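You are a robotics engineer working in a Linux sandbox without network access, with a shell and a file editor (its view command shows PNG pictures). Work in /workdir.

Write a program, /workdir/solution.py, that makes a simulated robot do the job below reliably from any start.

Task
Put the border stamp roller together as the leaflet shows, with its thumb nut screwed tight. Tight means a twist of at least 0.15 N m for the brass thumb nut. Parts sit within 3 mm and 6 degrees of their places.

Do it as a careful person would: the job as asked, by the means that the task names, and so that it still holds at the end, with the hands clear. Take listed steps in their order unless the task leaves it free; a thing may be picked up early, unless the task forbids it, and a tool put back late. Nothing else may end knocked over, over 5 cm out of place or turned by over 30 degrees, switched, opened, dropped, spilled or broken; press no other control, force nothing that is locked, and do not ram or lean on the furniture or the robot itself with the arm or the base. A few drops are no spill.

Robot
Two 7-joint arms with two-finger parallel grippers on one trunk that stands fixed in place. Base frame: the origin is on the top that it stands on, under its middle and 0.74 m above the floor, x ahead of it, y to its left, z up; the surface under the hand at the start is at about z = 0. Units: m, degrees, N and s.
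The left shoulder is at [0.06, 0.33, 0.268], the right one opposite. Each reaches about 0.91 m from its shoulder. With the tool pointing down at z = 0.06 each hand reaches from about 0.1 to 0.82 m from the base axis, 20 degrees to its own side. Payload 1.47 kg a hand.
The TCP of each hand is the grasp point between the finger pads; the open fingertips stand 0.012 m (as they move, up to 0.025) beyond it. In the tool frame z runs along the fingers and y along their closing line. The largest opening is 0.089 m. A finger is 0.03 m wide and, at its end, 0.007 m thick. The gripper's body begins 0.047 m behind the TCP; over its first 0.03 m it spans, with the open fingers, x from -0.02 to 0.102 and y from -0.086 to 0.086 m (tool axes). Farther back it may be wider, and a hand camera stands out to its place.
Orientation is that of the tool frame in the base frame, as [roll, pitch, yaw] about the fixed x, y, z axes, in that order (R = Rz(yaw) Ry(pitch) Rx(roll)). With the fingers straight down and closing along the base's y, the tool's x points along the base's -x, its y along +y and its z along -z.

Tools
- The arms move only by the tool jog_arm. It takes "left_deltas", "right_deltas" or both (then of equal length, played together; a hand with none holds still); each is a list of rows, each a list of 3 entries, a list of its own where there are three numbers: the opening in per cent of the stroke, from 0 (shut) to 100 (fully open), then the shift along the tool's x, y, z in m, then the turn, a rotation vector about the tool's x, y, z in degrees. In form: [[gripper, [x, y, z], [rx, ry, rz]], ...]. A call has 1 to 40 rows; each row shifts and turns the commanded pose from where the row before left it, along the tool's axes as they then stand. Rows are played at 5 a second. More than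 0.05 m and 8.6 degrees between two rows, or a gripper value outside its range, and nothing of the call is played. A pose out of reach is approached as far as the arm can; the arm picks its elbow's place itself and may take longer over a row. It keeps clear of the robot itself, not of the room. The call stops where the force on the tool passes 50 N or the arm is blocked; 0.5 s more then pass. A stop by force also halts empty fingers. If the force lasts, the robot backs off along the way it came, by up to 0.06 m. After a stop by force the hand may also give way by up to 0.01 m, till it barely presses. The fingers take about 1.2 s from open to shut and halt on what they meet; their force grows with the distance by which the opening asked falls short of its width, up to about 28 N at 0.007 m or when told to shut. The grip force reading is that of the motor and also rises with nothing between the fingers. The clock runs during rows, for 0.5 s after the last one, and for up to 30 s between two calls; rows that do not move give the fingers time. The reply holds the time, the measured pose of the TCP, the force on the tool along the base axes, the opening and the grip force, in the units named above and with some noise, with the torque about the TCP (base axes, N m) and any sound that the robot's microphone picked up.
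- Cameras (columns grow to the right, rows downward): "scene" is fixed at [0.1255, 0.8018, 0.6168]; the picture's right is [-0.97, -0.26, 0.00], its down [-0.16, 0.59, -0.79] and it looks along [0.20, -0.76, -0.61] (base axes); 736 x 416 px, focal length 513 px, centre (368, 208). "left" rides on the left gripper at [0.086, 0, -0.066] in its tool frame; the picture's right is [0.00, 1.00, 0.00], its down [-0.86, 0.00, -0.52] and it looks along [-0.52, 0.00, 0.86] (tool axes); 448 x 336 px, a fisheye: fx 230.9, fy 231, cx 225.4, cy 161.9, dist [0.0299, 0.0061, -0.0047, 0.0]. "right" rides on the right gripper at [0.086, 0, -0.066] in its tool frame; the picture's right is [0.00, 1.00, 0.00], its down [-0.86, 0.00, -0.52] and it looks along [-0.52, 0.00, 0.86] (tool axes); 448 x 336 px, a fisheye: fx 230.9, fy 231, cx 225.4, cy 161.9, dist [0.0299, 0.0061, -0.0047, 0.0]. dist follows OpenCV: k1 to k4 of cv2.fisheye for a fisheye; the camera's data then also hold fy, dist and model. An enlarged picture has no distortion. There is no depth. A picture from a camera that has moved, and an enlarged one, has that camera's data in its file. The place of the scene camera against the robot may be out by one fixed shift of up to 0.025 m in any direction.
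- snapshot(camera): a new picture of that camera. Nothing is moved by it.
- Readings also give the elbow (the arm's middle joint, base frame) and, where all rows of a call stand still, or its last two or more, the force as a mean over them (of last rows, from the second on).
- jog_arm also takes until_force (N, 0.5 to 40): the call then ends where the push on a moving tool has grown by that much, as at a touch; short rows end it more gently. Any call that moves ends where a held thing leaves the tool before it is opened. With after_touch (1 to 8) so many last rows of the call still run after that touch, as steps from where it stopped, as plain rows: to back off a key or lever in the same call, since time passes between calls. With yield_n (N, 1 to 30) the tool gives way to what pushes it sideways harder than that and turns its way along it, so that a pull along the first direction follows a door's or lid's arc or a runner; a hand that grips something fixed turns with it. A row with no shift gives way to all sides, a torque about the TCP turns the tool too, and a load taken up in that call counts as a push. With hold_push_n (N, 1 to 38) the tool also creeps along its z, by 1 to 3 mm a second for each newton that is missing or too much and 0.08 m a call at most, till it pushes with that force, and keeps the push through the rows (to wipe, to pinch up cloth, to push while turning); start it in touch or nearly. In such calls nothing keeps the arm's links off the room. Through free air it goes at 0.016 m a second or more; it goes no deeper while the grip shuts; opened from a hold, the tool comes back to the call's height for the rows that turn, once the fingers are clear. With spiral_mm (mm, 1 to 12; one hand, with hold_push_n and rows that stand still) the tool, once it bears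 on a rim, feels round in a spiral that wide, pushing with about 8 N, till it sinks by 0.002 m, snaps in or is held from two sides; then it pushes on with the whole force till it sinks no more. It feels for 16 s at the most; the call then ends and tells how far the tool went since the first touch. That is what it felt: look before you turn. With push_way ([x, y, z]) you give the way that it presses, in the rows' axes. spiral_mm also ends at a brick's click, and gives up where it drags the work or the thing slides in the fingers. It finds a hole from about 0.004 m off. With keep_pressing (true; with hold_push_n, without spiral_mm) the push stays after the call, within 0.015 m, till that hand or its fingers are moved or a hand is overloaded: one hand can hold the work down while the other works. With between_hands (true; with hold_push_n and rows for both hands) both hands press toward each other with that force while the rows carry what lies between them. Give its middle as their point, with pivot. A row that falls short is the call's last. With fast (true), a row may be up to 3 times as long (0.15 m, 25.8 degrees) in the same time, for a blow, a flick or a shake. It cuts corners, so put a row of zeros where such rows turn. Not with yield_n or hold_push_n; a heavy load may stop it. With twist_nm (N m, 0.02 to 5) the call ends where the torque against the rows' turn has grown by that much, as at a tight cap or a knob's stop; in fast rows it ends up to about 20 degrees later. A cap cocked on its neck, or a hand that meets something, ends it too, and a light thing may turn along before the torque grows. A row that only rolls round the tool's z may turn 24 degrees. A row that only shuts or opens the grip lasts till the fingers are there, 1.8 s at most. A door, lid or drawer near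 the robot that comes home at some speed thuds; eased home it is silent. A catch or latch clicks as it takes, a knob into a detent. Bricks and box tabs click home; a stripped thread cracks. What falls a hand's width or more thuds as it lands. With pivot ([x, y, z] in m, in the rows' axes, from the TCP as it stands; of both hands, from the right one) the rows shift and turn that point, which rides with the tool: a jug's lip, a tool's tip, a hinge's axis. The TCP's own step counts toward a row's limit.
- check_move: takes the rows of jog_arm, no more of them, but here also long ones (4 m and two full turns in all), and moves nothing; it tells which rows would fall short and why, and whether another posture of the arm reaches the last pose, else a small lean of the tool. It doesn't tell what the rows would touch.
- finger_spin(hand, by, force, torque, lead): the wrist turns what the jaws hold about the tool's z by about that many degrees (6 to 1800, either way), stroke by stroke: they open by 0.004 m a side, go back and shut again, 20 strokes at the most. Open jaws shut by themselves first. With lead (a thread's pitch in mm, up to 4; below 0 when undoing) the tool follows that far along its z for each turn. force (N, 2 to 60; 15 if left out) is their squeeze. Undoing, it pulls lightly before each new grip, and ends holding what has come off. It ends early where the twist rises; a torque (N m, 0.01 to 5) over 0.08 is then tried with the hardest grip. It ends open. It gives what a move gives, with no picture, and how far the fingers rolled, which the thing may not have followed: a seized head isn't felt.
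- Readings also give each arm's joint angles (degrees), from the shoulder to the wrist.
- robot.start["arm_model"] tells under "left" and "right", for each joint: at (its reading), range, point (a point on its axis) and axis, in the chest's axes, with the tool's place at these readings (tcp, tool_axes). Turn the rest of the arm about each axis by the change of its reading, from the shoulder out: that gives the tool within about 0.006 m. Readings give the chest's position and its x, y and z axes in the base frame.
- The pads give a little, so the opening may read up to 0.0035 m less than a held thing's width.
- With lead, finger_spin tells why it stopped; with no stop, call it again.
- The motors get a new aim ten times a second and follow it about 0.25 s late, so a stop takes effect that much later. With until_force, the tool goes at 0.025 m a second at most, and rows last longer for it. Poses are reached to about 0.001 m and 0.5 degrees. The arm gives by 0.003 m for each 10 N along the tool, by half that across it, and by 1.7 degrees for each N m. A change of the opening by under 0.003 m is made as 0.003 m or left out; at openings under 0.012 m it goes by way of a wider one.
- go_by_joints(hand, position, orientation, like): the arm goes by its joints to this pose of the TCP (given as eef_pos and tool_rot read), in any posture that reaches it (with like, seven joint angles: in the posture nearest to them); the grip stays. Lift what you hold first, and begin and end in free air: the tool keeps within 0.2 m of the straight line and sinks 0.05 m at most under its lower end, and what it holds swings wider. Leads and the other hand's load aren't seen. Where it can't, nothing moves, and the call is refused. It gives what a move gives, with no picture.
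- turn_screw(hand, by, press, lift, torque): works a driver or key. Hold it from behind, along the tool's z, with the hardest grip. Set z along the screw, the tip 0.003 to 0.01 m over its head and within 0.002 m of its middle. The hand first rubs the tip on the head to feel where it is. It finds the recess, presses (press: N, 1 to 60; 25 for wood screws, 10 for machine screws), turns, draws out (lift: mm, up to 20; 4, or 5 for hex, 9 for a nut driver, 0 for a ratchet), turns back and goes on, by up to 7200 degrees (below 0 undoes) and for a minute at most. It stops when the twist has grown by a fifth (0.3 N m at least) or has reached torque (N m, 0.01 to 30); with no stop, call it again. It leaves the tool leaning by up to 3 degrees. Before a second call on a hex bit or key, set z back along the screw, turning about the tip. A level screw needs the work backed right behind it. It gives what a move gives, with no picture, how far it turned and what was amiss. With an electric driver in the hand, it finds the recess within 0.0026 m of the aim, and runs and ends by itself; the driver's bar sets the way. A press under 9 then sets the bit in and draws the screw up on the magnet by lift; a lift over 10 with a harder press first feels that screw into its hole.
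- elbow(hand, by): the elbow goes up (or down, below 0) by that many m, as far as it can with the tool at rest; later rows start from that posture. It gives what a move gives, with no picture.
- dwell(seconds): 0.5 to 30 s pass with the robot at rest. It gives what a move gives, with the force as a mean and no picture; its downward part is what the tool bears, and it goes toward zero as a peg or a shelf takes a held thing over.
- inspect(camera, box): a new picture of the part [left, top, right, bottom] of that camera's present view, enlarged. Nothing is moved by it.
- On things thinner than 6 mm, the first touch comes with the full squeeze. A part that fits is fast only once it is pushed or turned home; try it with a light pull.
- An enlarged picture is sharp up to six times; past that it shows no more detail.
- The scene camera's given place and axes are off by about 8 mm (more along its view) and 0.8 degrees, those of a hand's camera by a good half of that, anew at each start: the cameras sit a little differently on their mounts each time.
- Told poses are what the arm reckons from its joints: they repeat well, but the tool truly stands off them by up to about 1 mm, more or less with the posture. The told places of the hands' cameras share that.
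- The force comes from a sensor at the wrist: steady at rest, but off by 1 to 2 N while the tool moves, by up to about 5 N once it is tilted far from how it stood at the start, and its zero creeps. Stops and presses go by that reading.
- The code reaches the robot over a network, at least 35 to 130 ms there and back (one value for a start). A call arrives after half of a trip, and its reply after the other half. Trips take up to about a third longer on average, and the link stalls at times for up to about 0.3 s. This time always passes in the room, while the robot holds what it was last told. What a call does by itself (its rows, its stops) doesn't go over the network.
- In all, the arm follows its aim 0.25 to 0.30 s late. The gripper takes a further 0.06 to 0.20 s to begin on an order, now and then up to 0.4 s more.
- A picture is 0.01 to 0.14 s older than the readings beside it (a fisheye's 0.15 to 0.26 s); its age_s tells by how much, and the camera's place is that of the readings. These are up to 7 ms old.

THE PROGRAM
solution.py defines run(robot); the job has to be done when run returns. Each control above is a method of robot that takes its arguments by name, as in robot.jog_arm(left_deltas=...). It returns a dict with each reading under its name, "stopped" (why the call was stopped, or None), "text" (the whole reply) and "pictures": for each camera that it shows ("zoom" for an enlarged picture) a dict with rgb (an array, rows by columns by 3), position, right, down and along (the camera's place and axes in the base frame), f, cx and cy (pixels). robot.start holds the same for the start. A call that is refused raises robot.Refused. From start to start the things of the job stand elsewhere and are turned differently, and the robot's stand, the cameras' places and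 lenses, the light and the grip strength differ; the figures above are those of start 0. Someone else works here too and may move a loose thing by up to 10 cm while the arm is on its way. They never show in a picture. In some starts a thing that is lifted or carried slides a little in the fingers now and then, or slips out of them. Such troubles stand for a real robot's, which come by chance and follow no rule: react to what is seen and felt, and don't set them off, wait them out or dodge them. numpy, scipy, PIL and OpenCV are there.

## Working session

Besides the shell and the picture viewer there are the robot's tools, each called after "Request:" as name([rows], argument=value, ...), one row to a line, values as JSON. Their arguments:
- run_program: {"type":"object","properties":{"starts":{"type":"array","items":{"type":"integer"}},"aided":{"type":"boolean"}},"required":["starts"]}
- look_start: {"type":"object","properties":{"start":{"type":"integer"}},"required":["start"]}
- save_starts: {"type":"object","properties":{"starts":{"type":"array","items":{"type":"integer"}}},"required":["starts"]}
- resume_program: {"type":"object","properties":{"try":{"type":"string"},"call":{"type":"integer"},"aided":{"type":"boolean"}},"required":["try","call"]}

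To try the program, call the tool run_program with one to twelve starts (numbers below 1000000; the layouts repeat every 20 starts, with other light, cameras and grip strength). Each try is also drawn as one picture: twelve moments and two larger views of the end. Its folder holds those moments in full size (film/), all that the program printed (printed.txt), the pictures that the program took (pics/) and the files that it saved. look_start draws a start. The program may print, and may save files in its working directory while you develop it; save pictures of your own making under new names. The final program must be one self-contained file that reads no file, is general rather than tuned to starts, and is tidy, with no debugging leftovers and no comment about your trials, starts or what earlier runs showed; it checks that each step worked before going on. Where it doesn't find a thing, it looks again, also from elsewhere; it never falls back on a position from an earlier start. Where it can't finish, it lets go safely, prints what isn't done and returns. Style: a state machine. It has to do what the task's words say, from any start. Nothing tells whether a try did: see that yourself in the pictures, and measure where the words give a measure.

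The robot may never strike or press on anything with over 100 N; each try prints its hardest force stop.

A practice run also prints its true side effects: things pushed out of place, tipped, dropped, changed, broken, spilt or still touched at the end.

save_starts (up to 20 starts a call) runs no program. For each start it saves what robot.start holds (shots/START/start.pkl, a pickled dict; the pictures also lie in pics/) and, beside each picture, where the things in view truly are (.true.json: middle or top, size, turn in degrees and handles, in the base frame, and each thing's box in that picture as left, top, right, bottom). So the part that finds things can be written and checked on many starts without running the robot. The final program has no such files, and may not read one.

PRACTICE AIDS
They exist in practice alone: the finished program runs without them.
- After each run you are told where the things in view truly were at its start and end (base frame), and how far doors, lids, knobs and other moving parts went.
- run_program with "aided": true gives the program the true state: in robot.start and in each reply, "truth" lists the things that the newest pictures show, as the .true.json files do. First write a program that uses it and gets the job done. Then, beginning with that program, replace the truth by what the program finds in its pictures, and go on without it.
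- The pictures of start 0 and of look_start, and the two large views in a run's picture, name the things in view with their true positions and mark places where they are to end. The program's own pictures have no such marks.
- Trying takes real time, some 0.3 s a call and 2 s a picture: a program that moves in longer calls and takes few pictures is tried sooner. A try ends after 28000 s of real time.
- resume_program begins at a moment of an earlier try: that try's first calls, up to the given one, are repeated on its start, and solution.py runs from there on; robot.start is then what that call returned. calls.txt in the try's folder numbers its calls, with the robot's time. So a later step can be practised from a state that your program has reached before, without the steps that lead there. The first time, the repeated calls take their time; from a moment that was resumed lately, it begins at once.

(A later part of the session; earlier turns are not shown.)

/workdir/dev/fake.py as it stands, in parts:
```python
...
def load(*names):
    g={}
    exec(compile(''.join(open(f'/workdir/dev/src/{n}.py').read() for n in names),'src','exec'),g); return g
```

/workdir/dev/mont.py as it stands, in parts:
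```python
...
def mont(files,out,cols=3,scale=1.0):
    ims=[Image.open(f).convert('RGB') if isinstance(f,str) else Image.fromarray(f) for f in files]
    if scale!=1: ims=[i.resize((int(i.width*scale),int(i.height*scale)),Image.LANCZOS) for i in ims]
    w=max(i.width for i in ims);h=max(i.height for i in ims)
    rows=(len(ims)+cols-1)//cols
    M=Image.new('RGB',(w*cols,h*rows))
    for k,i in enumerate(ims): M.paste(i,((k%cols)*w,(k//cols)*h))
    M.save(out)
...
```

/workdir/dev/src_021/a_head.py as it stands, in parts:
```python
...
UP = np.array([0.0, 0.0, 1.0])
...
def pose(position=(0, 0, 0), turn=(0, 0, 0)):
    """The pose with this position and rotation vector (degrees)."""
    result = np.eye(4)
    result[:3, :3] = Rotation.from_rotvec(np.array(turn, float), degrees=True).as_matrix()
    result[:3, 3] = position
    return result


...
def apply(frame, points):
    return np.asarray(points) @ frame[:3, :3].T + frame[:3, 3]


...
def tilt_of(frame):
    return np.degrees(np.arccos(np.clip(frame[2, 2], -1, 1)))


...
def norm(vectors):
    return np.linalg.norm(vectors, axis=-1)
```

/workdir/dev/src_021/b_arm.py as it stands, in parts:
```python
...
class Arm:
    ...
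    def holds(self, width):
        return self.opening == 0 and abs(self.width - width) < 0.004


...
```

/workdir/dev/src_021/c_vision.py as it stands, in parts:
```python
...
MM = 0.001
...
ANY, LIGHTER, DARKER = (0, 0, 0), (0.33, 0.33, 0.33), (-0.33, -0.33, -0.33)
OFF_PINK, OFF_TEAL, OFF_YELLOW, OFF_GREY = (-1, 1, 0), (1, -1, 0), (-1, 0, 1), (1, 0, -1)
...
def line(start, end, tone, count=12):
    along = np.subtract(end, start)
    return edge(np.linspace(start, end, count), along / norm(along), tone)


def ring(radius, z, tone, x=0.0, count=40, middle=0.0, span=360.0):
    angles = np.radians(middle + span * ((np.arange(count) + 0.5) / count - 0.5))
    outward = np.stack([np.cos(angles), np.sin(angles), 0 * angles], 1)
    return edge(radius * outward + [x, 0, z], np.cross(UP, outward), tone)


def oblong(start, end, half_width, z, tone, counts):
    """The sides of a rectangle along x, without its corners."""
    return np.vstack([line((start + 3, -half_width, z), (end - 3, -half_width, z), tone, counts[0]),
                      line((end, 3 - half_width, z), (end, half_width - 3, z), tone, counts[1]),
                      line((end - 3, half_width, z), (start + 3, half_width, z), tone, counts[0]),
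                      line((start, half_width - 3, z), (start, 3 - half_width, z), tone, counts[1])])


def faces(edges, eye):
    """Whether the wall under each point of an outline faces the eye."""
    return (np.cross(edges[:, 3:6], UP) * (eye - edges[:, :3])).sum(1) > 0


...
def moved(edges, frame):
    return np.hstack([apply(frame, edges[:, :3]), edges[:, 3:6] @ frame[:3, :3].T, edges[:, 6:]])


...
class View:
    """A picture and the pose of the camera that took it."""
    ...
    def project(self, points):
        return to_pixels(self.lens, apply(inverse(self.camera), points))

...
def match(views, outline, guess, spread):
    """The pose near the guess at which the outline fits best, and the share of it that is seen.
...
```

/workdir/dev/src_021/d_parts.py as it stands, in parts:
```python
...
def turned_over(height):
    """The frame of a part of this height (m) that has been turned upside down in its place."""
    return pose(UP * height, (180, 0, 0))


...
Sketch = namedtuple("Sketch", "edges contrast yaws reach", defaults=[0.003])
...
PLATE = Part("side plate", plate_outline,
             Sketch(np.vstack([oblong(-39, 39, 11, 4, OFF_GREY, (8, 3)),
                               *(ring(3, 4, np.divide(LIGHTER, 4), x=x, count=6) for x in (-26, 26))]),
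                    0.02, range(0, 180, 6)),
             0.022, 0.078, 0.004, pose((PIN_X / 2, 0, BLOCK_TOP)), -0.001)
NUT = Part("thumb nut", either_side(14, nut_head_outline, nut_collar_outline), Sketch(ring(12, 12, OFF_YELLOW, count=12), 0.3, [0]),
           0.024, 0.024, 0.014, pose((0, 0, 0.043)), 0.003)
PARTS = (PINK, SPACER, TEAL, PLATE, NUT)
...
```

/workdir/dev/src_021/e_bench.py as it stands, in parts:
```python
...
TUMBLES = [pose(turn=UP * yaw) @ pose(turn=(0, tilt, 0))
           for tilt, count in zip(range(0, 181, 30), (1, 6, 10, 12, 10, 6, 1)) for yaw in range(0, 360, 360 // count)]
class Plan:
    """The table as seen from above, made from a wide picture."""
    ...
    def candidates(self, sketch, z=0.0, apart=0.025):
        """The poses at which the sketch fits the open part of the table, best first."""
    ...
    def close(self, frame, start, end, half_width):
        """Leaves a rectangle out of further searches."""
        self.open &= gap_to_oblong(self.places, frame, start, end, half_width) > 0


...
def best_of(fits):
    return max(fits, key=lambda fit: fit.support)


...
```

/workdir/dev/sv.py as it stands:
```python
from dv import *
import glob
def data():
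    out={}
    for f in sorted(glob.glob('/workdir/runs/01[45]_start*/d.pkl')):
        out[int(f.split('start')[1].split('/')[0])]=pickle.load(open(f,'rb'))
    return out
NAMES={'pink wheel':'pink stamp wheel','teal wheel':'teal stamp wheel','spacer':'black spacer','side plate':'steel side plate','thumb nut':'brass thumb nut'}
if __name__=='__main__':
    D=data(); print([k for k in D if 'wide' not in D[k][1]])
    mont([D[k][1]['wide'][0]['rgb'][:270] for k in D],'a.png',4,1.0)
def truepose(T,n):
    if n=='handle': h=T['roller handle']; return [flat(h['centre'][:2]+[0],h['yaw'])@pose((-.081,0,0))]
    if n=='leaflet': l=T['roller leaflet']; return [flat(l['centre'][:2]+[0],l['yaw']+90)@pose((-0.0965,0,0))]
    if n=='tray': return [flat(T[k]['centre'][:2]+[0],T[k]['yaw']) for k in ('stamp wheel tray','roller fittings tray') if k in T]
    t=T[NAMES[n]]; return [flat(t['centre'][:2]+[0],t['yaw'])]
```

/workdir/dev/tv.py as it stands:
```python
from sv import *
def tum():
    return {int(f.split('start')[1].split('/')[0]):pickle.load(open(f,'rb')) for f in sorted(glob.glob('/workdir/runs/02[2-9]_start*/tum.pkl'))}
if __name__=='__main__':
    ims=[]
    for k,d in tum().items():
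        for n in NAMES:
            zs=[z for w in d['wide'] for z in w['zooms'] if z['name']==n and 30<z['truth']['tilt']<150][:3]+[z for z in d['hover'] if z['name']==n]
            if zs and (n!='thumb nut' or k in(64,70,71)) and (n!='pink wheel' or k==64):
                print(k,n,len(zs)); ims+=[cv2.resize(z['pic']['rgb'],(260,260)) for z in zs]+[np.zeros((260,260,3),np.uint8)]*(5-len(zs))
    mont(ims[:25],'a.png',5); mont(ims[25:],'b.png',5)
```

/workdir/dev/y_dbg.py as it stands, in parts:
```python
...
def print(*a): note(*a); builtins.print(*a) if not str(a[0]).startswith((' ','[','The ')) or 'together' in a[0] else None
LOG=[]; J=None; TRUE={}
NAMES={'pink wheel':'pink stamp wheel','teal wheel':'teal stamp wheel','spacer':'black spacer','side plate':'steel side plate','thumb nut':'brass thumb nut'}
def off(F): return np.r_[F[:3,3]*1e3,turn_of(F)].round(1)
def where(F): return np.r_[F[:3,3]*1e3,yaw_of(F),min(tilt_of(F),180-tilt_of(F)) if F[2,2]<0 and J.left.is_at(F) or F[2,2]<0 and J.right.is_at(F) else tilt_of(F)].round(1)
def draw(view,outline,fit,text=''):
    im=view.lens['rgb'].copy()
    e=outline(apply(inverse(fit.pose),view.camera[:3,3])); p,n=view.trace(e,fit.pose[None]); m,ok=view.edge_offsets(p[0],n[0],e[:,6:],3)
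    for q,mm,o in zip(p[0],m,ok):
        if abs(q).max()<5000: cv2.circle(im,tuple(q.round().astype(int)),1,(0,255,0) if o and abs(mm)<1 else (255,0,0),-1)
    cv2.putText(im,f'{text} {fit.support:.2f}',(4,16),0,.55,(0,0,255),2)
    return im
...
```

View /workdir/dev/a.png

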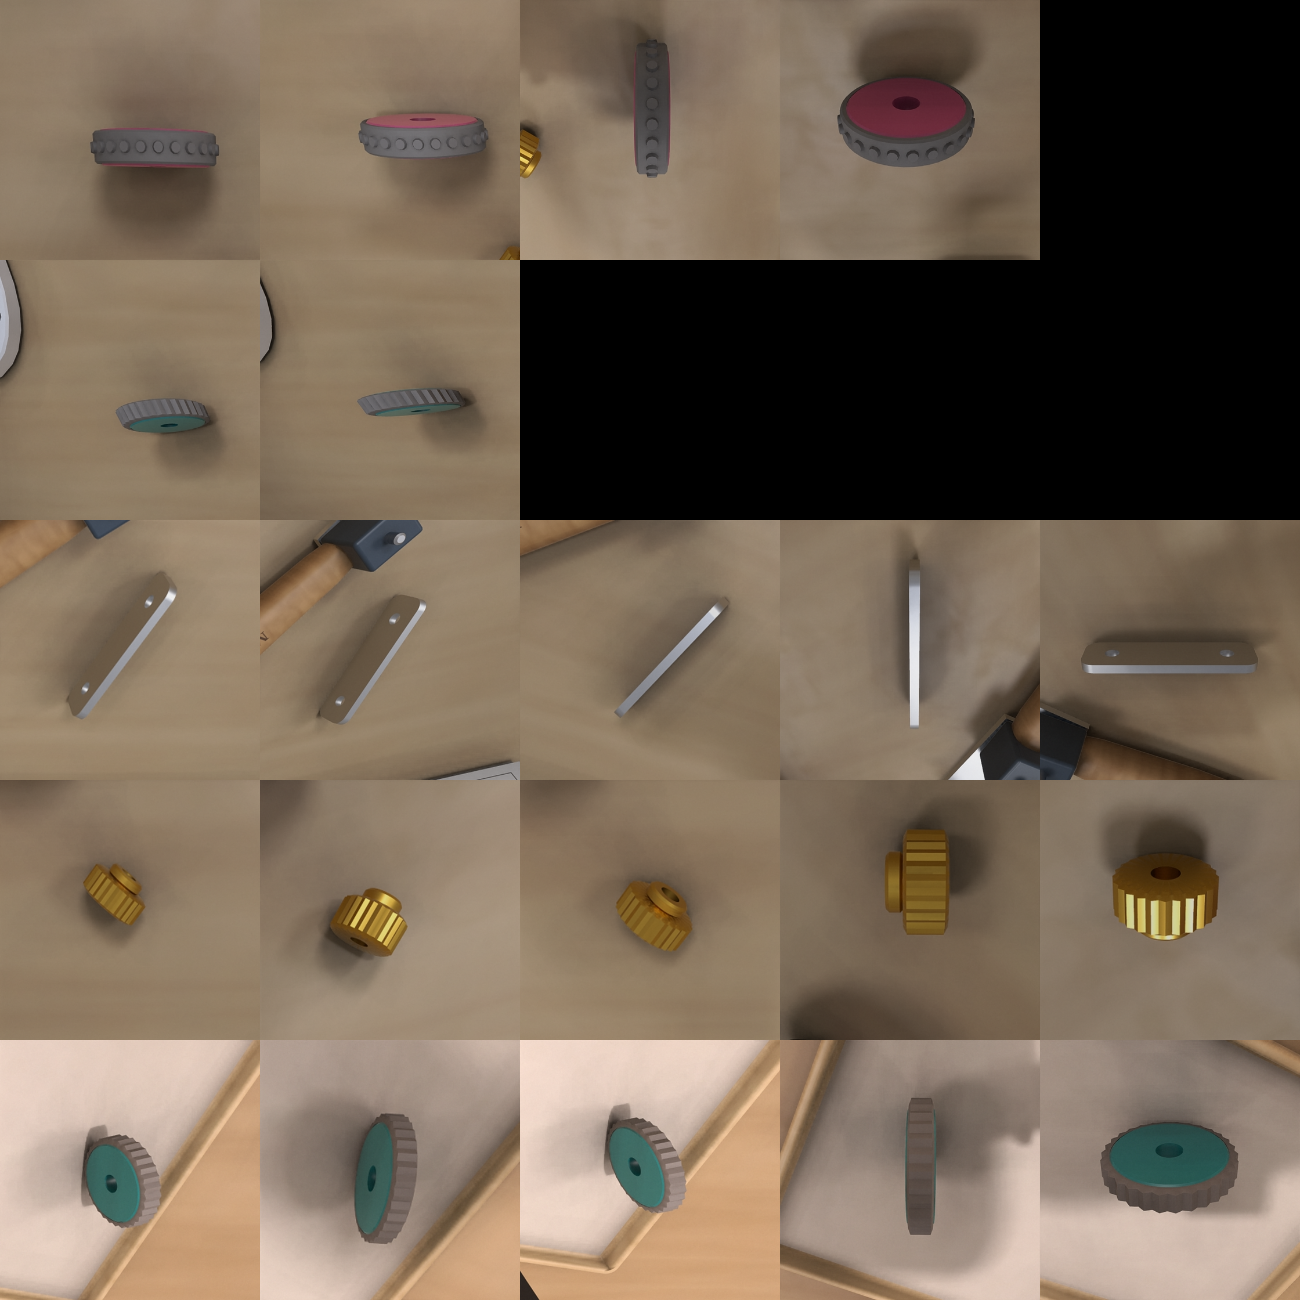

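View /workdir/dev/b.png

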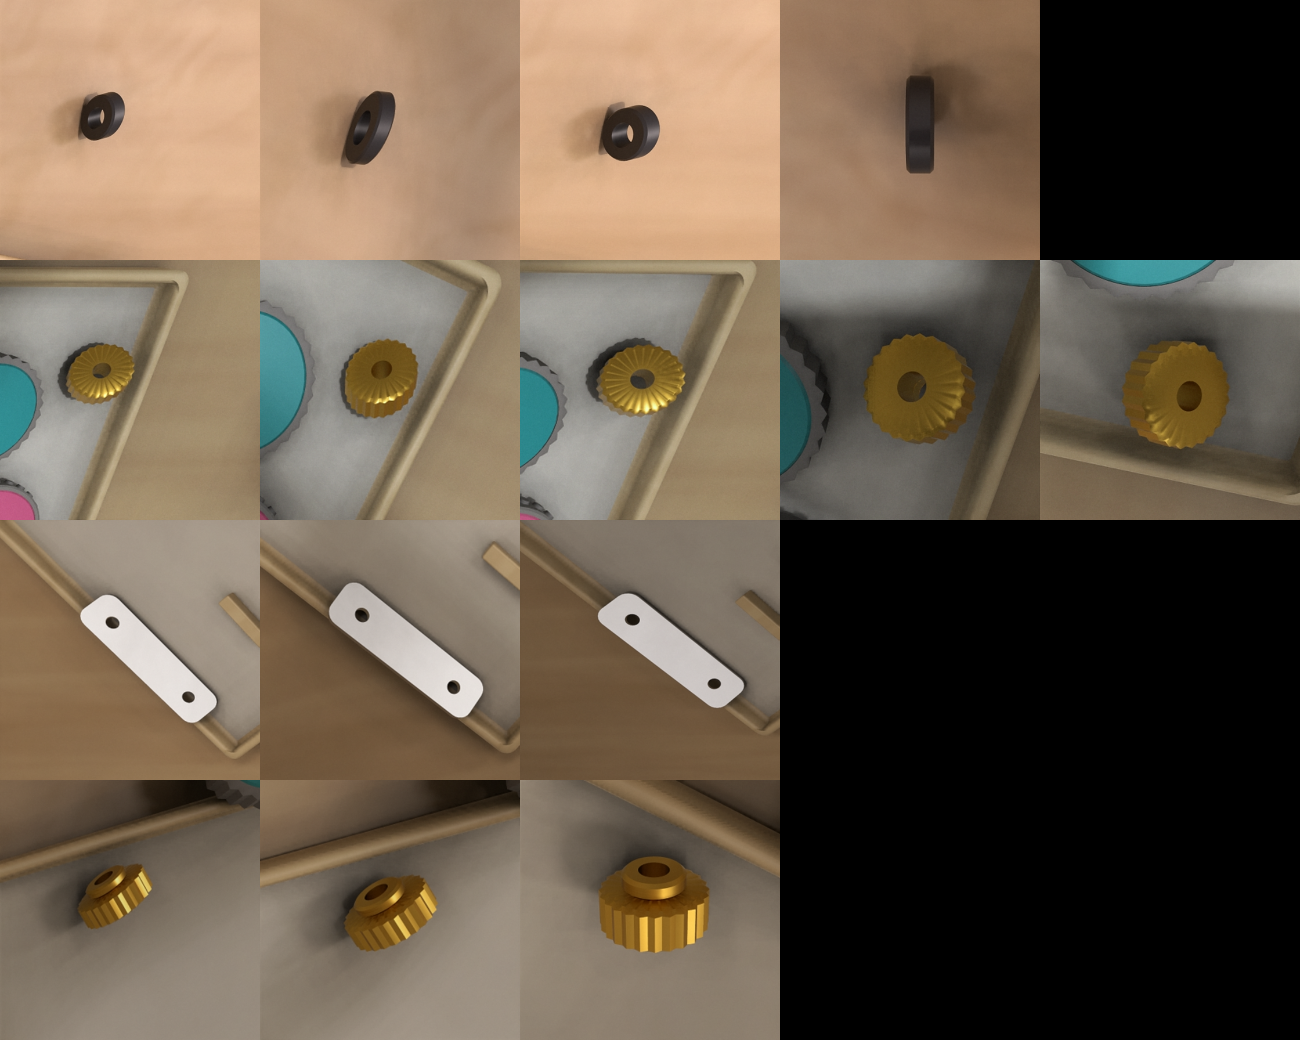

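```bash
cd /workdir/dev; cat > s1.py <<'E'
def prism(rim, depth, eye):
    """What the eye sees of the edges of a solid that reaches down from a closed rim by the depth (mm)."""
    facing, foot, edges = faces(rim, eye), rim - np.eye(9)[2] * depth * MM, []
    for loop, outward in ((rim.copy(), 1), (foot.copy(), -1)):
        side = np.sign(eye[2] - loop[0, 2])
        loop[:, 3:6] *= side
        loop[facing & (side == outward), 6:] = ANY
        edges.append(loop[facing | (side == outward)])
    for k in np.flatnonzero(facing != np.roll(facing, 1)):
        ends = np.array([rim[k, :3], foot[k, :3]]) / MM
        edges.append(line(*(ends if facing[k] else ends[::-1]), rim[k, 6:], 10)[1:-1])
    edges = np.vstack(edges)
    return edges[np.abs(edges[:, 3:6] @ eye) < 0.9 * norm(eye)]


def on_faces(marks, height, eye):
    """Marks that a part of this height (mm) bears on both faces, as far as the eye sees them."""
    rise = (eye[2] - height * MM / 2) / norm(eye)
    marks = marks if rise > 0 else moved(marks, turned_over(height * MM))
    return marks if abs(rise) > 0.15 else marks[:0]

def wheel_solid(height, tone, radius, inset):
    face = np.vstack([ring(22.42, height - 0.65, tone), ring(5.24, height, ANY, count=12)])
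    return lambda eye: np.vstack([prism(ring(radius, height - inset, ANY, count=48), height - 2 * inset, eye), on_faces(face, height, eye)])

def spacer_solid(eye):
    return np.vstack([prism(ring(10.9, 5.7, LIGHTER), 5.4, eye), on_faces(ring(5.27, 6, ANY, count=12), 6, eye)])

def plate_solid(eye):
    holes = np.vstack([ring(3.14, 4, ANY, x=x, count=10) for x in (-26, 26)])
    return np.vstack([prism(oblong(-39, 39, 11, 4, ANY, (20, 6)), 4, eye), on_faces(holes, 4, eye)])

BRASS=(1,-2,1)
def nut_solid(eye):
    collar = prism(ring(7, 4, BRASS, count=20), 3.7, eye)
    at_head = collar[:, :2] + eye[:2] / eye[2] * (0.004 - collar[:, 2:3])
    collar = collar[(norm(at_head) > 0.012) | (eye[2] < 0)]
    return np.vstack([prism(ring(11.64, 13.6, BRASS), 9.3, eye), collar, on_faces(ring(3.36, 14, ANY, count=12), 14, eye)])
SOLID={'pink wheel':wheel_solid(12,OFF_PINK,24.5,.7),'teal wheel':wheel_solid(10,OFF_TEAL,25.2,.7),'spacer':spacer_solid,'side plate':plate_solid,'thumb nut':nut_solid}
E
cat > t34.py <<'E'
from tv import *
globals().update(G:=load('a_head','b_arm','c_vision','d_parts','e_bench'))
exec(open('s1.py').read())
P={p.name:p for p in PARTS}
ROLLS=[pose(turn=UP*yaw)@pose(turn=(roll,0,0)) for yaw in range(0,180,30) for roll in range(30,151,30)]
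def tumbled(view,part,spot):
    out=SOLID[part.name]
    gs=[spot@turn@pose(-UP*part.height/2) for turn in (ROLLS if part is PLATE else TUMBLES) if part is NUT or part is PLATE or turn[2,2]>-.1]
    rough=sorted((match([view],out,g,(8,8,8,18,18,18 if part is PLATE else .1)) for g in gs),key=lambda f:-f.support)
    return best_of(match([view],out,r.pose,(2,2,2,8,8,3 if part is PLATE else .1)) for r in rough[:4])
if __name__=='__main__':
  ims=[]
  for k,d in tum().items():
    for z in [z for w in d['wide'] for z in w['zooms']]+d['hover']:
        t=z['truth']
        if not 30<t['tilt']<150: continue
        part=P[z['name']]; v=View(z['pic'],z['camera']); t0=time.time()
        spot=at=z['spot'].copy(); spot[2,3]=part.width/2+.003
        f=tumbled(v,part,spot); mid=apply(f.pose,UP*part.height/2)
        print(k,part.name.ljust(11),f'{f.support:.2f}',((mid-t['centre'])*1e3).round(),round(tilt_of(f.pose)),t['tilt'],'az',round(np.degrees(np.arctan2(f.pose[1,2],f.pose[0,2]))),'h',round(v.camera[2,3],2),round(time.time()-t0,1))
        ims.append(cv2.resize(draw(v,SOLID[part.name],f,1,str(k)),(280,280),interpolation=cv2.INTER_AREA))
  mont(ims[:30],'a.png',6); mont(ims[30:],'b.png',6)
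E
python3 t34.py
```

```text
64 pink wheel  0.81 [1. 2. 7.] 89 90 az -1 h 0.42 1.2
64 teal wheel  0.65 [2. 3. 3.] 90 90 az -171 h 0.42 1.4
64 side plate  0.75 [6. 3. 3.] 63 90 az 62 h 0.42 1.3
64 thumb nut   0.53 [1. 1. 5.] 81 90 az -37 h 0.42 2.0
64 side plate  0.70 [1. 2. 0.] 90 90 az 60 h 0.38 1.3
64 thumb nut   0.42 [0. 1. 1.] 92 90 az -39 h 0.38 1.9
64 side plate  1.00 [-1.  1.  2.] 90 90 az 62 h 0.39 1.1
64 pink wheel  0.75 [-1.  1.  2.] 90 90 az 179 h 0.32 1.3
64 teal wheel  0.75 [1. 1. 0.] 89 90 az 10 h 0.32 1.2
64 side plate  0.62 [-1.  0.  2.] 90 90 az 63 h 0.32 1.3
64 thumb nut   0.40 [-0.  0.  8.] 88 90 az 141 h 0.32 1.8
64 pink wheel  0.64 [-0. -4.  5.] 91 90 az 178 h 0.16 1.4
64 pink wheel  0.60 [-0.  0. -0.] 90 90 az -1 h 0.16 1.3
64 side plate  0.97 [-1.  1.  2.] 90 90 az 62 h 0.16 1.1
64 side plate  0.82 [-0. -0. -1.] 90 90 az -118 h 0.16 1.1
64 thumb nut   0.56 [-0.  1. -0.] 90 90 az -39 h 0.16 1.7
64 thumb nut   0.35 [ 0.  1. -1.] 87 90 az -41 h 0.16 1.7
65 thumb nut   0.47 [0. 1. 0.] 78 90 az 169 h 0.42 1.7
65 thumb nut   0.38 [ 2. -2.  4.] 54 90 az 170 h 0.39 1.6
65 thumb nut   0.45 [-1. -3.  3.] 81 90 az 164 h 0.32 1.7
65 thumb nut   0.46 [-1.  0. -0.] 89 90 az 156 h 0.16 1.7
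65 thumb nut   0.34 [-3.  1.  3.] 85 90 az 156 h 0.16 1.7
66 pink wheel  0.82 [0. 2. 6.] 91 90 az 163 h 0.43 1.3
66 thumb nut   0.61 [-1.  1.  1.] 95 90 az 64 h 0.43 1.9
66 thumb nut   0.41 [0. 2. 4.] 77 90 az 73 h 0.39 1.8
66 thumb nut   0.43 [-1.  3.  1.] 86 90 az 69 h 0.4 1.9
66 pink wheel  0.60 [-1.  2.  3.] 90 90 az 163 h 0.33 1.4
66 thumb nut   0.20 [-2.  2.  2.] 101 90 az 60 h 0.33 1.9
66 pink wheel  0.69 [-0. -1.  2.] 88 90 az -18 h 0.17 1.3
66 pink wheel  0.63 [-0.  1. -0.] 90 90 az 163 h 0.17 1.4
66 thumb nut   0.54 [-0.  2. -2.] 90 90 az 67 h 0.17 1.8
66 thumb nut   0.35 [1. 2. 3.] 88 90 az -113 h 0.17 2.0
68 pink wheel  0.74 [ 0.  1. -1.] 90 90 az 145 h 0.42 1.2
68 spacer      0.68 [-0.  0.  3.] 86 90 az 106 h 0.42 1.0
68 teal wheel  0.53 [0. 3. 1.] 90 90 az 106 h 0.42 1.4
68 spacer      0.59 [1. 0. 2.] 89 90 az -77 h 0.39 0.9
68 teal wheel  0.56 [ 1.  2. -3.] 90 90 az -74 h 0.39 1.5
68 pink wheel  0.59 [ 1.  1. -1.] 90 90 az -35 h 0.32 1.6
68 spacer      0.65 [-1. -1.  3.] 86 90 az 106 h 0.32 1.0
68 teal wheel  0.50 [0. 2. 0.] 90 90 az -74 h 0.32 1.3
68 pink wheel  0.62 [-1.  0.  2.] 92 90 az -33 h 0.16 1.1
68 pink wheel  0.63 [-0.  0. -0.] 90 90 az -35 h 0.16 1.4
68 spacer      0.75 [-0.  0.  1.] 88 90 az -74 h 0.16 0.9
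68 teal wheel  0.75 [-2. -2. -0.] 87 90 az -72 h 0.16 1.3
68 teal wheel  0.49 [-0. -1.  0.] 89 90 az -74 h 0.16 1.3
69 thumb nut   0.43 [0. 1. 5.] 47 90 az 0 h 0.43 1.7
69 thumb nut   0.39 [-1. -2.  6.] 85 90 az -5 h 0.39 1.7
69 thumb nut   0.39 [-1.  4.  5.] 92 90 az -7 h 0.4 1.8
69 thumb nut   0.46 [0. 1. 2.] 31 90 az 24 h 0.33 1.7
69 thumb nut   0.52 [ 0. -1.  3.] 87 90 az -7 h 0.17 2.0
69 thumb nut   0.41 [-1.  1. -2.] 87 90 az -3 h 0.17 2.1
70 thumb nut   0.59 [-0.  1.  0.] 44 41 az -138 h 0.43 2.0
70 thumb nut   0.55 [-0.  0. -2.] 38 41 az -140 h 0.4 2.0
70 thumb nut   0.61 [-1.  3. -2.] 38 41 az -120 h 0.33 2.0
70 thumb nut   0.47 [ 0.  0. -1.] 39 41 az -135 h 0.17 2.0
70 thumb nut   0.43 [-2. -2.  2.] 25 41 az -70 h 0.17 2.0
71 side plate  0.89 [0. 2. 1.] 148 37 az -55 h 0.43 1.4
71 thumb nut   0.42 [-0.  4. -5.] 50 90 az 25 h 0.43 2.0
71 side plate  0.70 [-0.  1.  1.] 144 37 az -57 h 0.39 1.1
71 side plate  0.88 [ 2. -0. -1.] 134 37 az -56 h 0.33 1.2
71 thumb nut   0.35 [ 2.  5. -3.] 84 90 az -138 h 0.33 1.7
71 thumb nut   0.38 [ 3.  3. -1.] 84 90 az -137 h 0.17 1.8
```

View /workdir/dev/b.png

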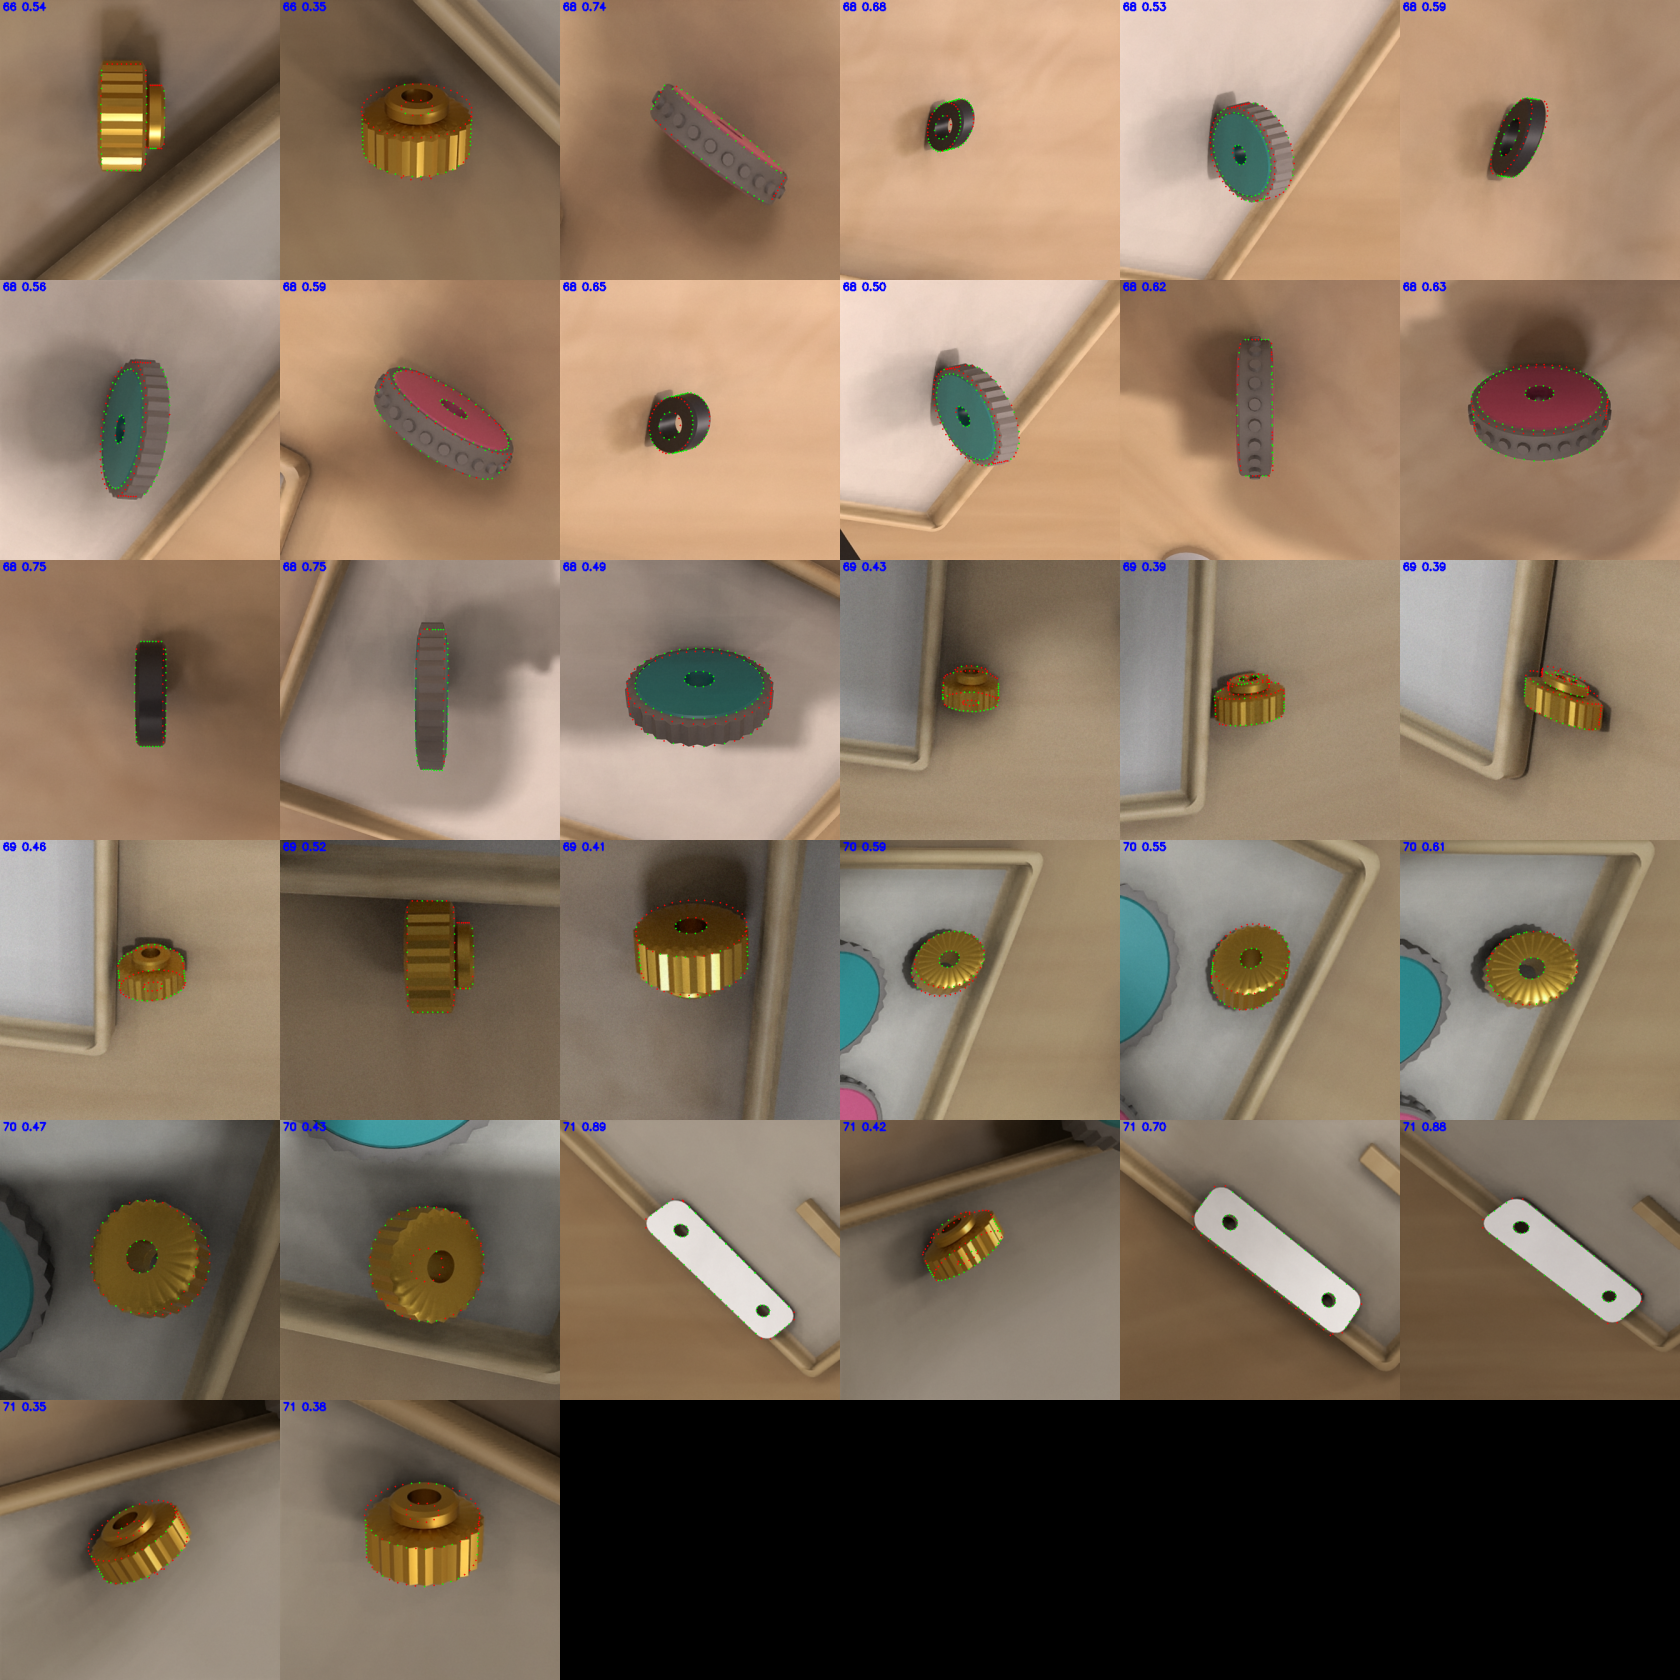

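```bash
cd /workdir/dev; sed -i 's/prism(ring(7, 4, BRASS, count=20), 3.7, eye)/prism(ring(7, 4, ANY, count=20), 3.7, eye)/' s1.py; cat > t35.py <<'E'
from t34 import *
from multiprocessing import Pool
RES=float(sys.argv[1])
def coarse(v,p):
    s=norm(p-v.camera[:3,3])/(RES*MM*v.lens['f']); pic={k:v.lens[k]*s for k in('f','cx','cy')}; pic['rgb']=cv2.resize(v.lens['rgb'],None,fx=s,fy=s,interpolation=cv2.INTER_AREA); return View(pic,v.camera)
def tumbled2(views,part,spot):
    out=SOLID[part.name]
    gs=[spot@turn@pose(-UP*part.height/2) for turn in (ROLLS if part is PLATE else TUMBLES) if part is NUT or part is PLATE or turn[2,2]>-.1]
    rough=sorted((match(views,out,g,(8,8,8,18,18,18 if part is PLATE else .1)) for g in gs),key=lambda f:-f.support)
    return best_of(match(views,out,r.pose,(2,2,2,8,8,3 if part is PLATE else .1)) for r in rough[:4])
def job(a):
    k,zs,name=a; part=P[name]; t=zs[0]['truth']; spot=zs[0]['spot'].copy(); spot[2,3]=part.width/2+.003
    views=[coarse(View(z['pic'],z['camera']),spot[:3,3]) for z in zs]; t0=time.time()
    f=tumbled2(views,part,spot); mid=apply(f.pose,UP*part.height/2)
    return f"{k} {zs[0]['name'][:6]} as {name[:6]} {f.support:.2f} {((mid-t['centre'])*1e3).round()} {tilt_of(f.pose):.0f} {t['tilt']} az {np.degrees(np.arctan2(f.pose[1,2],f.pose[0,2])):.0f} h {views[0].camera[2,3]:.2f} {time.time()-t0:.1f}",f.support,[draw(v,SOLID[name],f,1,'') for v in views]
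if __name__=='__main__':
    jobs=[];false=[]
    for k,d in tum().items():
        for n in NAMES:
            ws=[z for w in d['wide'] for z in w['zooms'] if z['name']==n]; hs=[z for z in d['hover'] if z['name']==n]
            if ws and 30<ws[0]['truth']['tilt']<150:
                if len(ws)>1: jobs.append((k,ws[:2],n))
                if len(hs)>1: jobs.append((k,hs,n))
            if len(ws)>1 and k in(64,68,71): false+=[(k,hs if len(hs)>1 else ws[:2],m) for m in NAMES if m!=n and not('wheel' in m and 'wheel' in n)]
    with Pool(8) as p: R=p.map(job,jobs); F=p.map(job,false)
    for r in R: print(r[0])
    print('false'); [print(r[0]) for r in sorted(F,key=lambda r:-r[1])[:8]]
E
nproc; OMP_NUM_THREADS=1 python3 t35.py 0.5
```

```text
2
64 pink w as pink w 0.63 [-0.  0. -4.] 90 90 az 179 h 0.42 11.7
64 pink w as pink w 0.65 [-0.  0. -0.] 91 90 az -1 h 0.16 12.6
64 teal w as teal w 0.56 [ 1.  0. -2.] 90 90 az 9 h 0.42 13.7
64 side p as side p 0.66 [0. 1. 1.] 90 90 az 62 h 0.42 11.4
64 side p as side p 0.75 [-1.  0. -0.] 91 90 az 62 h 0.16 11.1
64 thumb  as thumb  0.61 [1. 1. 0.] 87 90 az -40 h 0.42 16.5
64 thumb  as thumb  0.76 [-0.  1. -1.] 89 90 az -39 h 0.16 16.5
65 thumb  as thumb  0.49 [ 2.  0. -0.] 89 90 az 159 h 0.42 16.7
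65 thumb  as thumb  0.74 [-1.  1.  1.] 89 90 az 157 h 0.16 16.1
66 pink w as pink w 0.63 [-1.  2.  1.] 91 90 az -17 h 0.43 11.8
66 pink w as pink w 0.64 [-0.  1. -0.] 90 90 az -17 h 0.17 11.8
66 thumb  as thumb  0.52 [ 1. -0. -1.] 94 90 az 65 h 0.43 15.9
66 thumb  as thumb  0.57 [ 1.  2. -1.] 90 90 az 67 h 0.17 15.8
68 pink w as pink w 0.68 [0. 1. 0.] 90 90 az 145 h 0.42 11.3
68 pink w as pink w 0.66 [-0.  0.  0.] 91 90 az -35 h 0.16 11.6
68 teal w as teal w 0.48 [-2. -2.  7.] 89 90 az 106 h 0.42 11.5
68 teal w as teal w 0.65 [-0. -0.  1.] 89 90 az -74 h 0.16 11.5
68 spacer as spacer 0.48 [0. 2. 0.] 98 90 az 105 h 0.42 7.6
69 thumb  as thumb  0.60 [ 2.  0. -1.] 89 90 az -5 h 0.43 12.7
69 thumb  as thumb  0.80 [0. 1. 1.] 89 90 az -4 h 0.17 12.3
70 thumb  as thumb  0.64 [ 0. -0.  2.] 46 41 az -144 h 0.43 12.0
70 thumb  as thumb  0.77 [-0. -0.  0.] 41 41 az -136 h 0.17 11.9
71 side p as side p 0.72 [1. 2. 1.] 144 37 az -56 h 0.43 8.6
71 thumb  as thumb  0.54 [-0.  3. -3.] 91 90 az 43 h 0.43 11.1
false
64 thumb  as spacer 0.44 [-3. -8. -6.] 89 90 az 61 h 0.16 7.7
71 spacer as side p 0.42 [14. 10.  7.] 114 0 az 33 h 0.43 11.3
68 side p as spacer 0.41 [16.  3.  4.] 88 17 az 3 h 0.42 8.7
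71 side p as spacer 0.40 [  5. -14.   3.] 125 37 az 124 h 0.43 8.3
68 side p as teal w 0.39 [ 8. 12. 12.] 89 17 az -175 h 0.42 11.8
71 thumb  as spacer 0.38 [ 1.  1. -2.] 29 90 az -127 h 0.43 8.6
68 thumb  as spacer 0.38 [ 3. -1.  5.] 61 0 az 100 h 0.42 7.5
64 teal w as spacer 0.38 [ 5. -5. -1.] 85 90 az -175 h 0.42 8.9
```

```bash
cd /workdir/dev; cat > t36.py <<'E'
from t34 import *
OFF_SLATE=(1.33,.33,-.67); OFF_STEEL=(.8,-.2,-1.2)
def ridge(l,w,z,tone,contrast,step): return Sketch(oblong(-l,l,w,z,tone,(max(2,l//6),2)),contrast,range(0,180,step),w*MM)
SK={'pink wheel':ridge(21,9,29,OFF_SLATE,.3,15),'teal wheel':ridge(21,9,29,OFF_SLATE,.3,15),'spacer':ridge(9,6,14,LIGHTER,.4,30),'side plate':ridge(38,5,22,OFF_STEEL,.15,4),'thumb nut':ridge(9,7,14,BRASS,.3,30)}
def evalone(k,w,leaflet,handle,n,T):
    part=P[n]; v=View(w['pic'],w['camera']); t=T[NAMES[n]]; c=np.array(t['centre'])
    if not v.holds(v.project(c),6): return None
    plan=Plan(v); plan.close(leaflet,-.006,1,.5)
    for y in (.33,-.33): plan.close(pose((.06,y,0)),-1,.07,.07)
    h=truepose(T,'handle')[0]; plan.close(h,-.016,.18,.014)
    for m in NAMES:
        if m!=n and NAMES[m] in T and not 30<T[NAMES[m]]['tilt']<150: q=truepose(T,m)[0]; plan.close(q,-P[m].length/2,P[m].length/2,P[m].width/2)
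    out=[]
    for i,g in enumerate(islice(plan.candidates(SK[n]),8)):
        d=norm(g[:2,3]-c[:2])
        if d<.02: return (i,int(d*1e3),out)
        out.append(tuple((g[:2,3]*1e3).astype(int).tolist()))
    return ('miss',out[:3])
for k,d in tum().items():
    for n in NAMES:
        T=d['wide'][-1]['truth']
        if 30<T[NAMES[n]]['tilt']<150: print(k,n,T[NAMES[n]]['centre'],[evalone(k,w,d['leaflet'],d['handle'],n,T) for w in d['wide']])
E
python3 t36.py
```

```text
64 pink wheel [0.179, 0.029, 0.026] [(4, 5, [(346, 521), (148, -178), (316, 519), (316, 162)]), None, None, ('miss', [(312, 167), (310, 513), (342, 517)])]
64 teal wheel [0.143, -0.184, 0.026] [(1, 7, [(346, 521)]), None, None, (7, 6, [(312, 167), (310, 513), (342, 517), (428, -92), (146, -164), (430, 327), (34, -228)])]
64 side plate [0.403, 0.191, 0.011] [(0, 3, []), (0, 3, []), (0, 1, []), (0, 4, [])]
64 thumb nut [0.24, 0.064, 0.011] [(0, 2, []), (0, 0, []), None, (0, 0, [])]
65 thumb nut [0.196, 0.442, 0.011] [(0, 1, []), None, (0, 0, []), (0, 1, [])]
66 pink wheel [0.163, 0.014, 0.026] [(2, 4, [(350, 521), (324, 521)]), None, None, (6, 2, [(410, 305), (408, -62), (344, 517), (354, 321), (280, 372), (314, 515)])]
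66 thumb nut [0.41, -0.061, 0.011] [(0, 3, []), (0, 0, []), (0, 5, []), (0, 11, [])]
68 pink wheel [0.204, 0.054, 0.026] [(3, 5, [(374, 410), (342, 523), (314, 521)]), (2, 14, [(356, 140), (498, -408)]), None, (6, 7, [(364, 404), (387, 416), (438, -90), (434, 325), (340, 519), (312, 517)])]
68 teal wheel [0.371, 0.407, 0.032] [(0, 4, []), None, (0, 3, []), (0, 7, [])]
68 spacer [0.193, 0.407, 0.011] [(0, 1, []), None, (0, 1, []), (0, 3, [])]
69 thumb nut [0.349, 0.031, 0.011] [(0, 1, []), (0, 3, []), (0, 1, []), (0, 1, [])]
70 thumb nut [0.266, 0.365, 0.016] [(0, 3, []), None, (0, 2, []), (0, 3, [])]
71 side plate [0.319, -0.171, 0.014] [(0, 1, []), (0, 1, []), (0, 9, []), (0, 1, [])]
71 thumb nut [0.2, 0.303, 0.017] [(0, 4, []), None, None, (0, 7, [])]
```

```bash
cd /workdir/dev; cat > t37.py <<'E'
src=open('t36.py').read().split('for k,d in tum')[0]; exec(src)
D=tum()
for l,w,tp,tt,c in [(21,9,(0.2,1.7,-1.3),(1.2,.2,-.8),.3),(21,9,(0.1,2.1,-1.9),(1.1,.1,-.9),.3),(24,7,(0.1,2.1,-1.9),(1.1,.1,-.9),.3),(20,12,(0.1,2.1,-1.9),(1.1,.1,-.9),.3),(20,12,(0.2,1.7,-1.3),(1.2,.2,-.8),.3),(20,12,(0.2,1.7,-1.3),(1.2,.2,-.8),.1),(20,12,(0.1,2.1,-1.9),(1.1,.1,-.9),.1),(21,9,(0.1,2.1,-1.9),(1.1,.1,-.9),.1)]:
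    SK['pink wheel']=ridge(l,w,29,tp,c,15); SK['teal wheel']=ridge(l,w,29,tt,c,15); out=[]
    for k,d in D.items():
        for n in ('pink wheel','teal wheel'):
            T=d['wide'][-1]['truth']
            if 30<T[NAMES[n]]['tilt']<150: out+=[r[:2] if r[0]!='miss' else 'miss' for w_ in d['wide'] if (r:=evalone(k,w_,d['leaflet'],d['handle'],n,T))]
    print(l,w,tp,c,out)
E
python3 t37.py
```

```text
21 9 (0.2, 1.7, -1.3) 0.3 [(2, 5), (3, 3), (0, 7), (3, 18), (0, 4), (2, 3), (3, 2), (0, 6), (0, 4), (0, 4), (0, 3), (0, 5)]
21 9 (0.1, 2.1, -1.9) 0.3 [(0, 1), (0, 1), (0, 4), (1, 6), (0, 2), (0, 3), (0, 2), (0, 4), (0, 2), (0, 4), (0, 3), (0, 5)]
24 7 (0.1, 2.1, -1.9) 0.3 [(0, 1), (0, 4), (0, 6), (0, 6), (0, 2), (0, 3), (0, 2), (0, 4), (0, 2), (0, 4), (0, 3), (0, 17)]
20 12 (0.1, 2.1, -1.9) 0.3 [(2, 1), (1, 1), (0, 7), (4, 16), (0, 6), (0, 4), (0, 4), (0, 4), (0, 2), (0, 4), (0, 3), (0, 12)]
20 12 (0.2, 1.7, -1.3) 0.3 [(3, 5), (5, 5), (0, 9), (6, 18), (1, 4), (2, 4), (3, 2), (1, 5), (0, 2), (0, 4), (0, 4), (0, 12)]
20 12 (0.2, 1.7, -1.3) 0.1 [(1, 5), (2, 5), (0, 11), 'miss', (0, 4), (2, 4), (2, 2), (0, 4), (0, 2), (0, 4), (0, 4), (0, 12)]
20 12 (0.1, 2.1, -1.9) 0.1 [(2, 1), (1, 1), (0, 4), (1, 16), (0, 6), (0, 4), (0, 2), (0, 4), (0, 2), (0, 4), (0, 3), (0, 12)]
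21 9 (0.1, 2.1, -1.9) 0.1 [(0, 1), (0, 1), (0, 4), (0, 6), (0, 2), (0, 3), (0, 2), (0, 4), (0, 2), (0, 4), (0, 3), (0, 5)]
```

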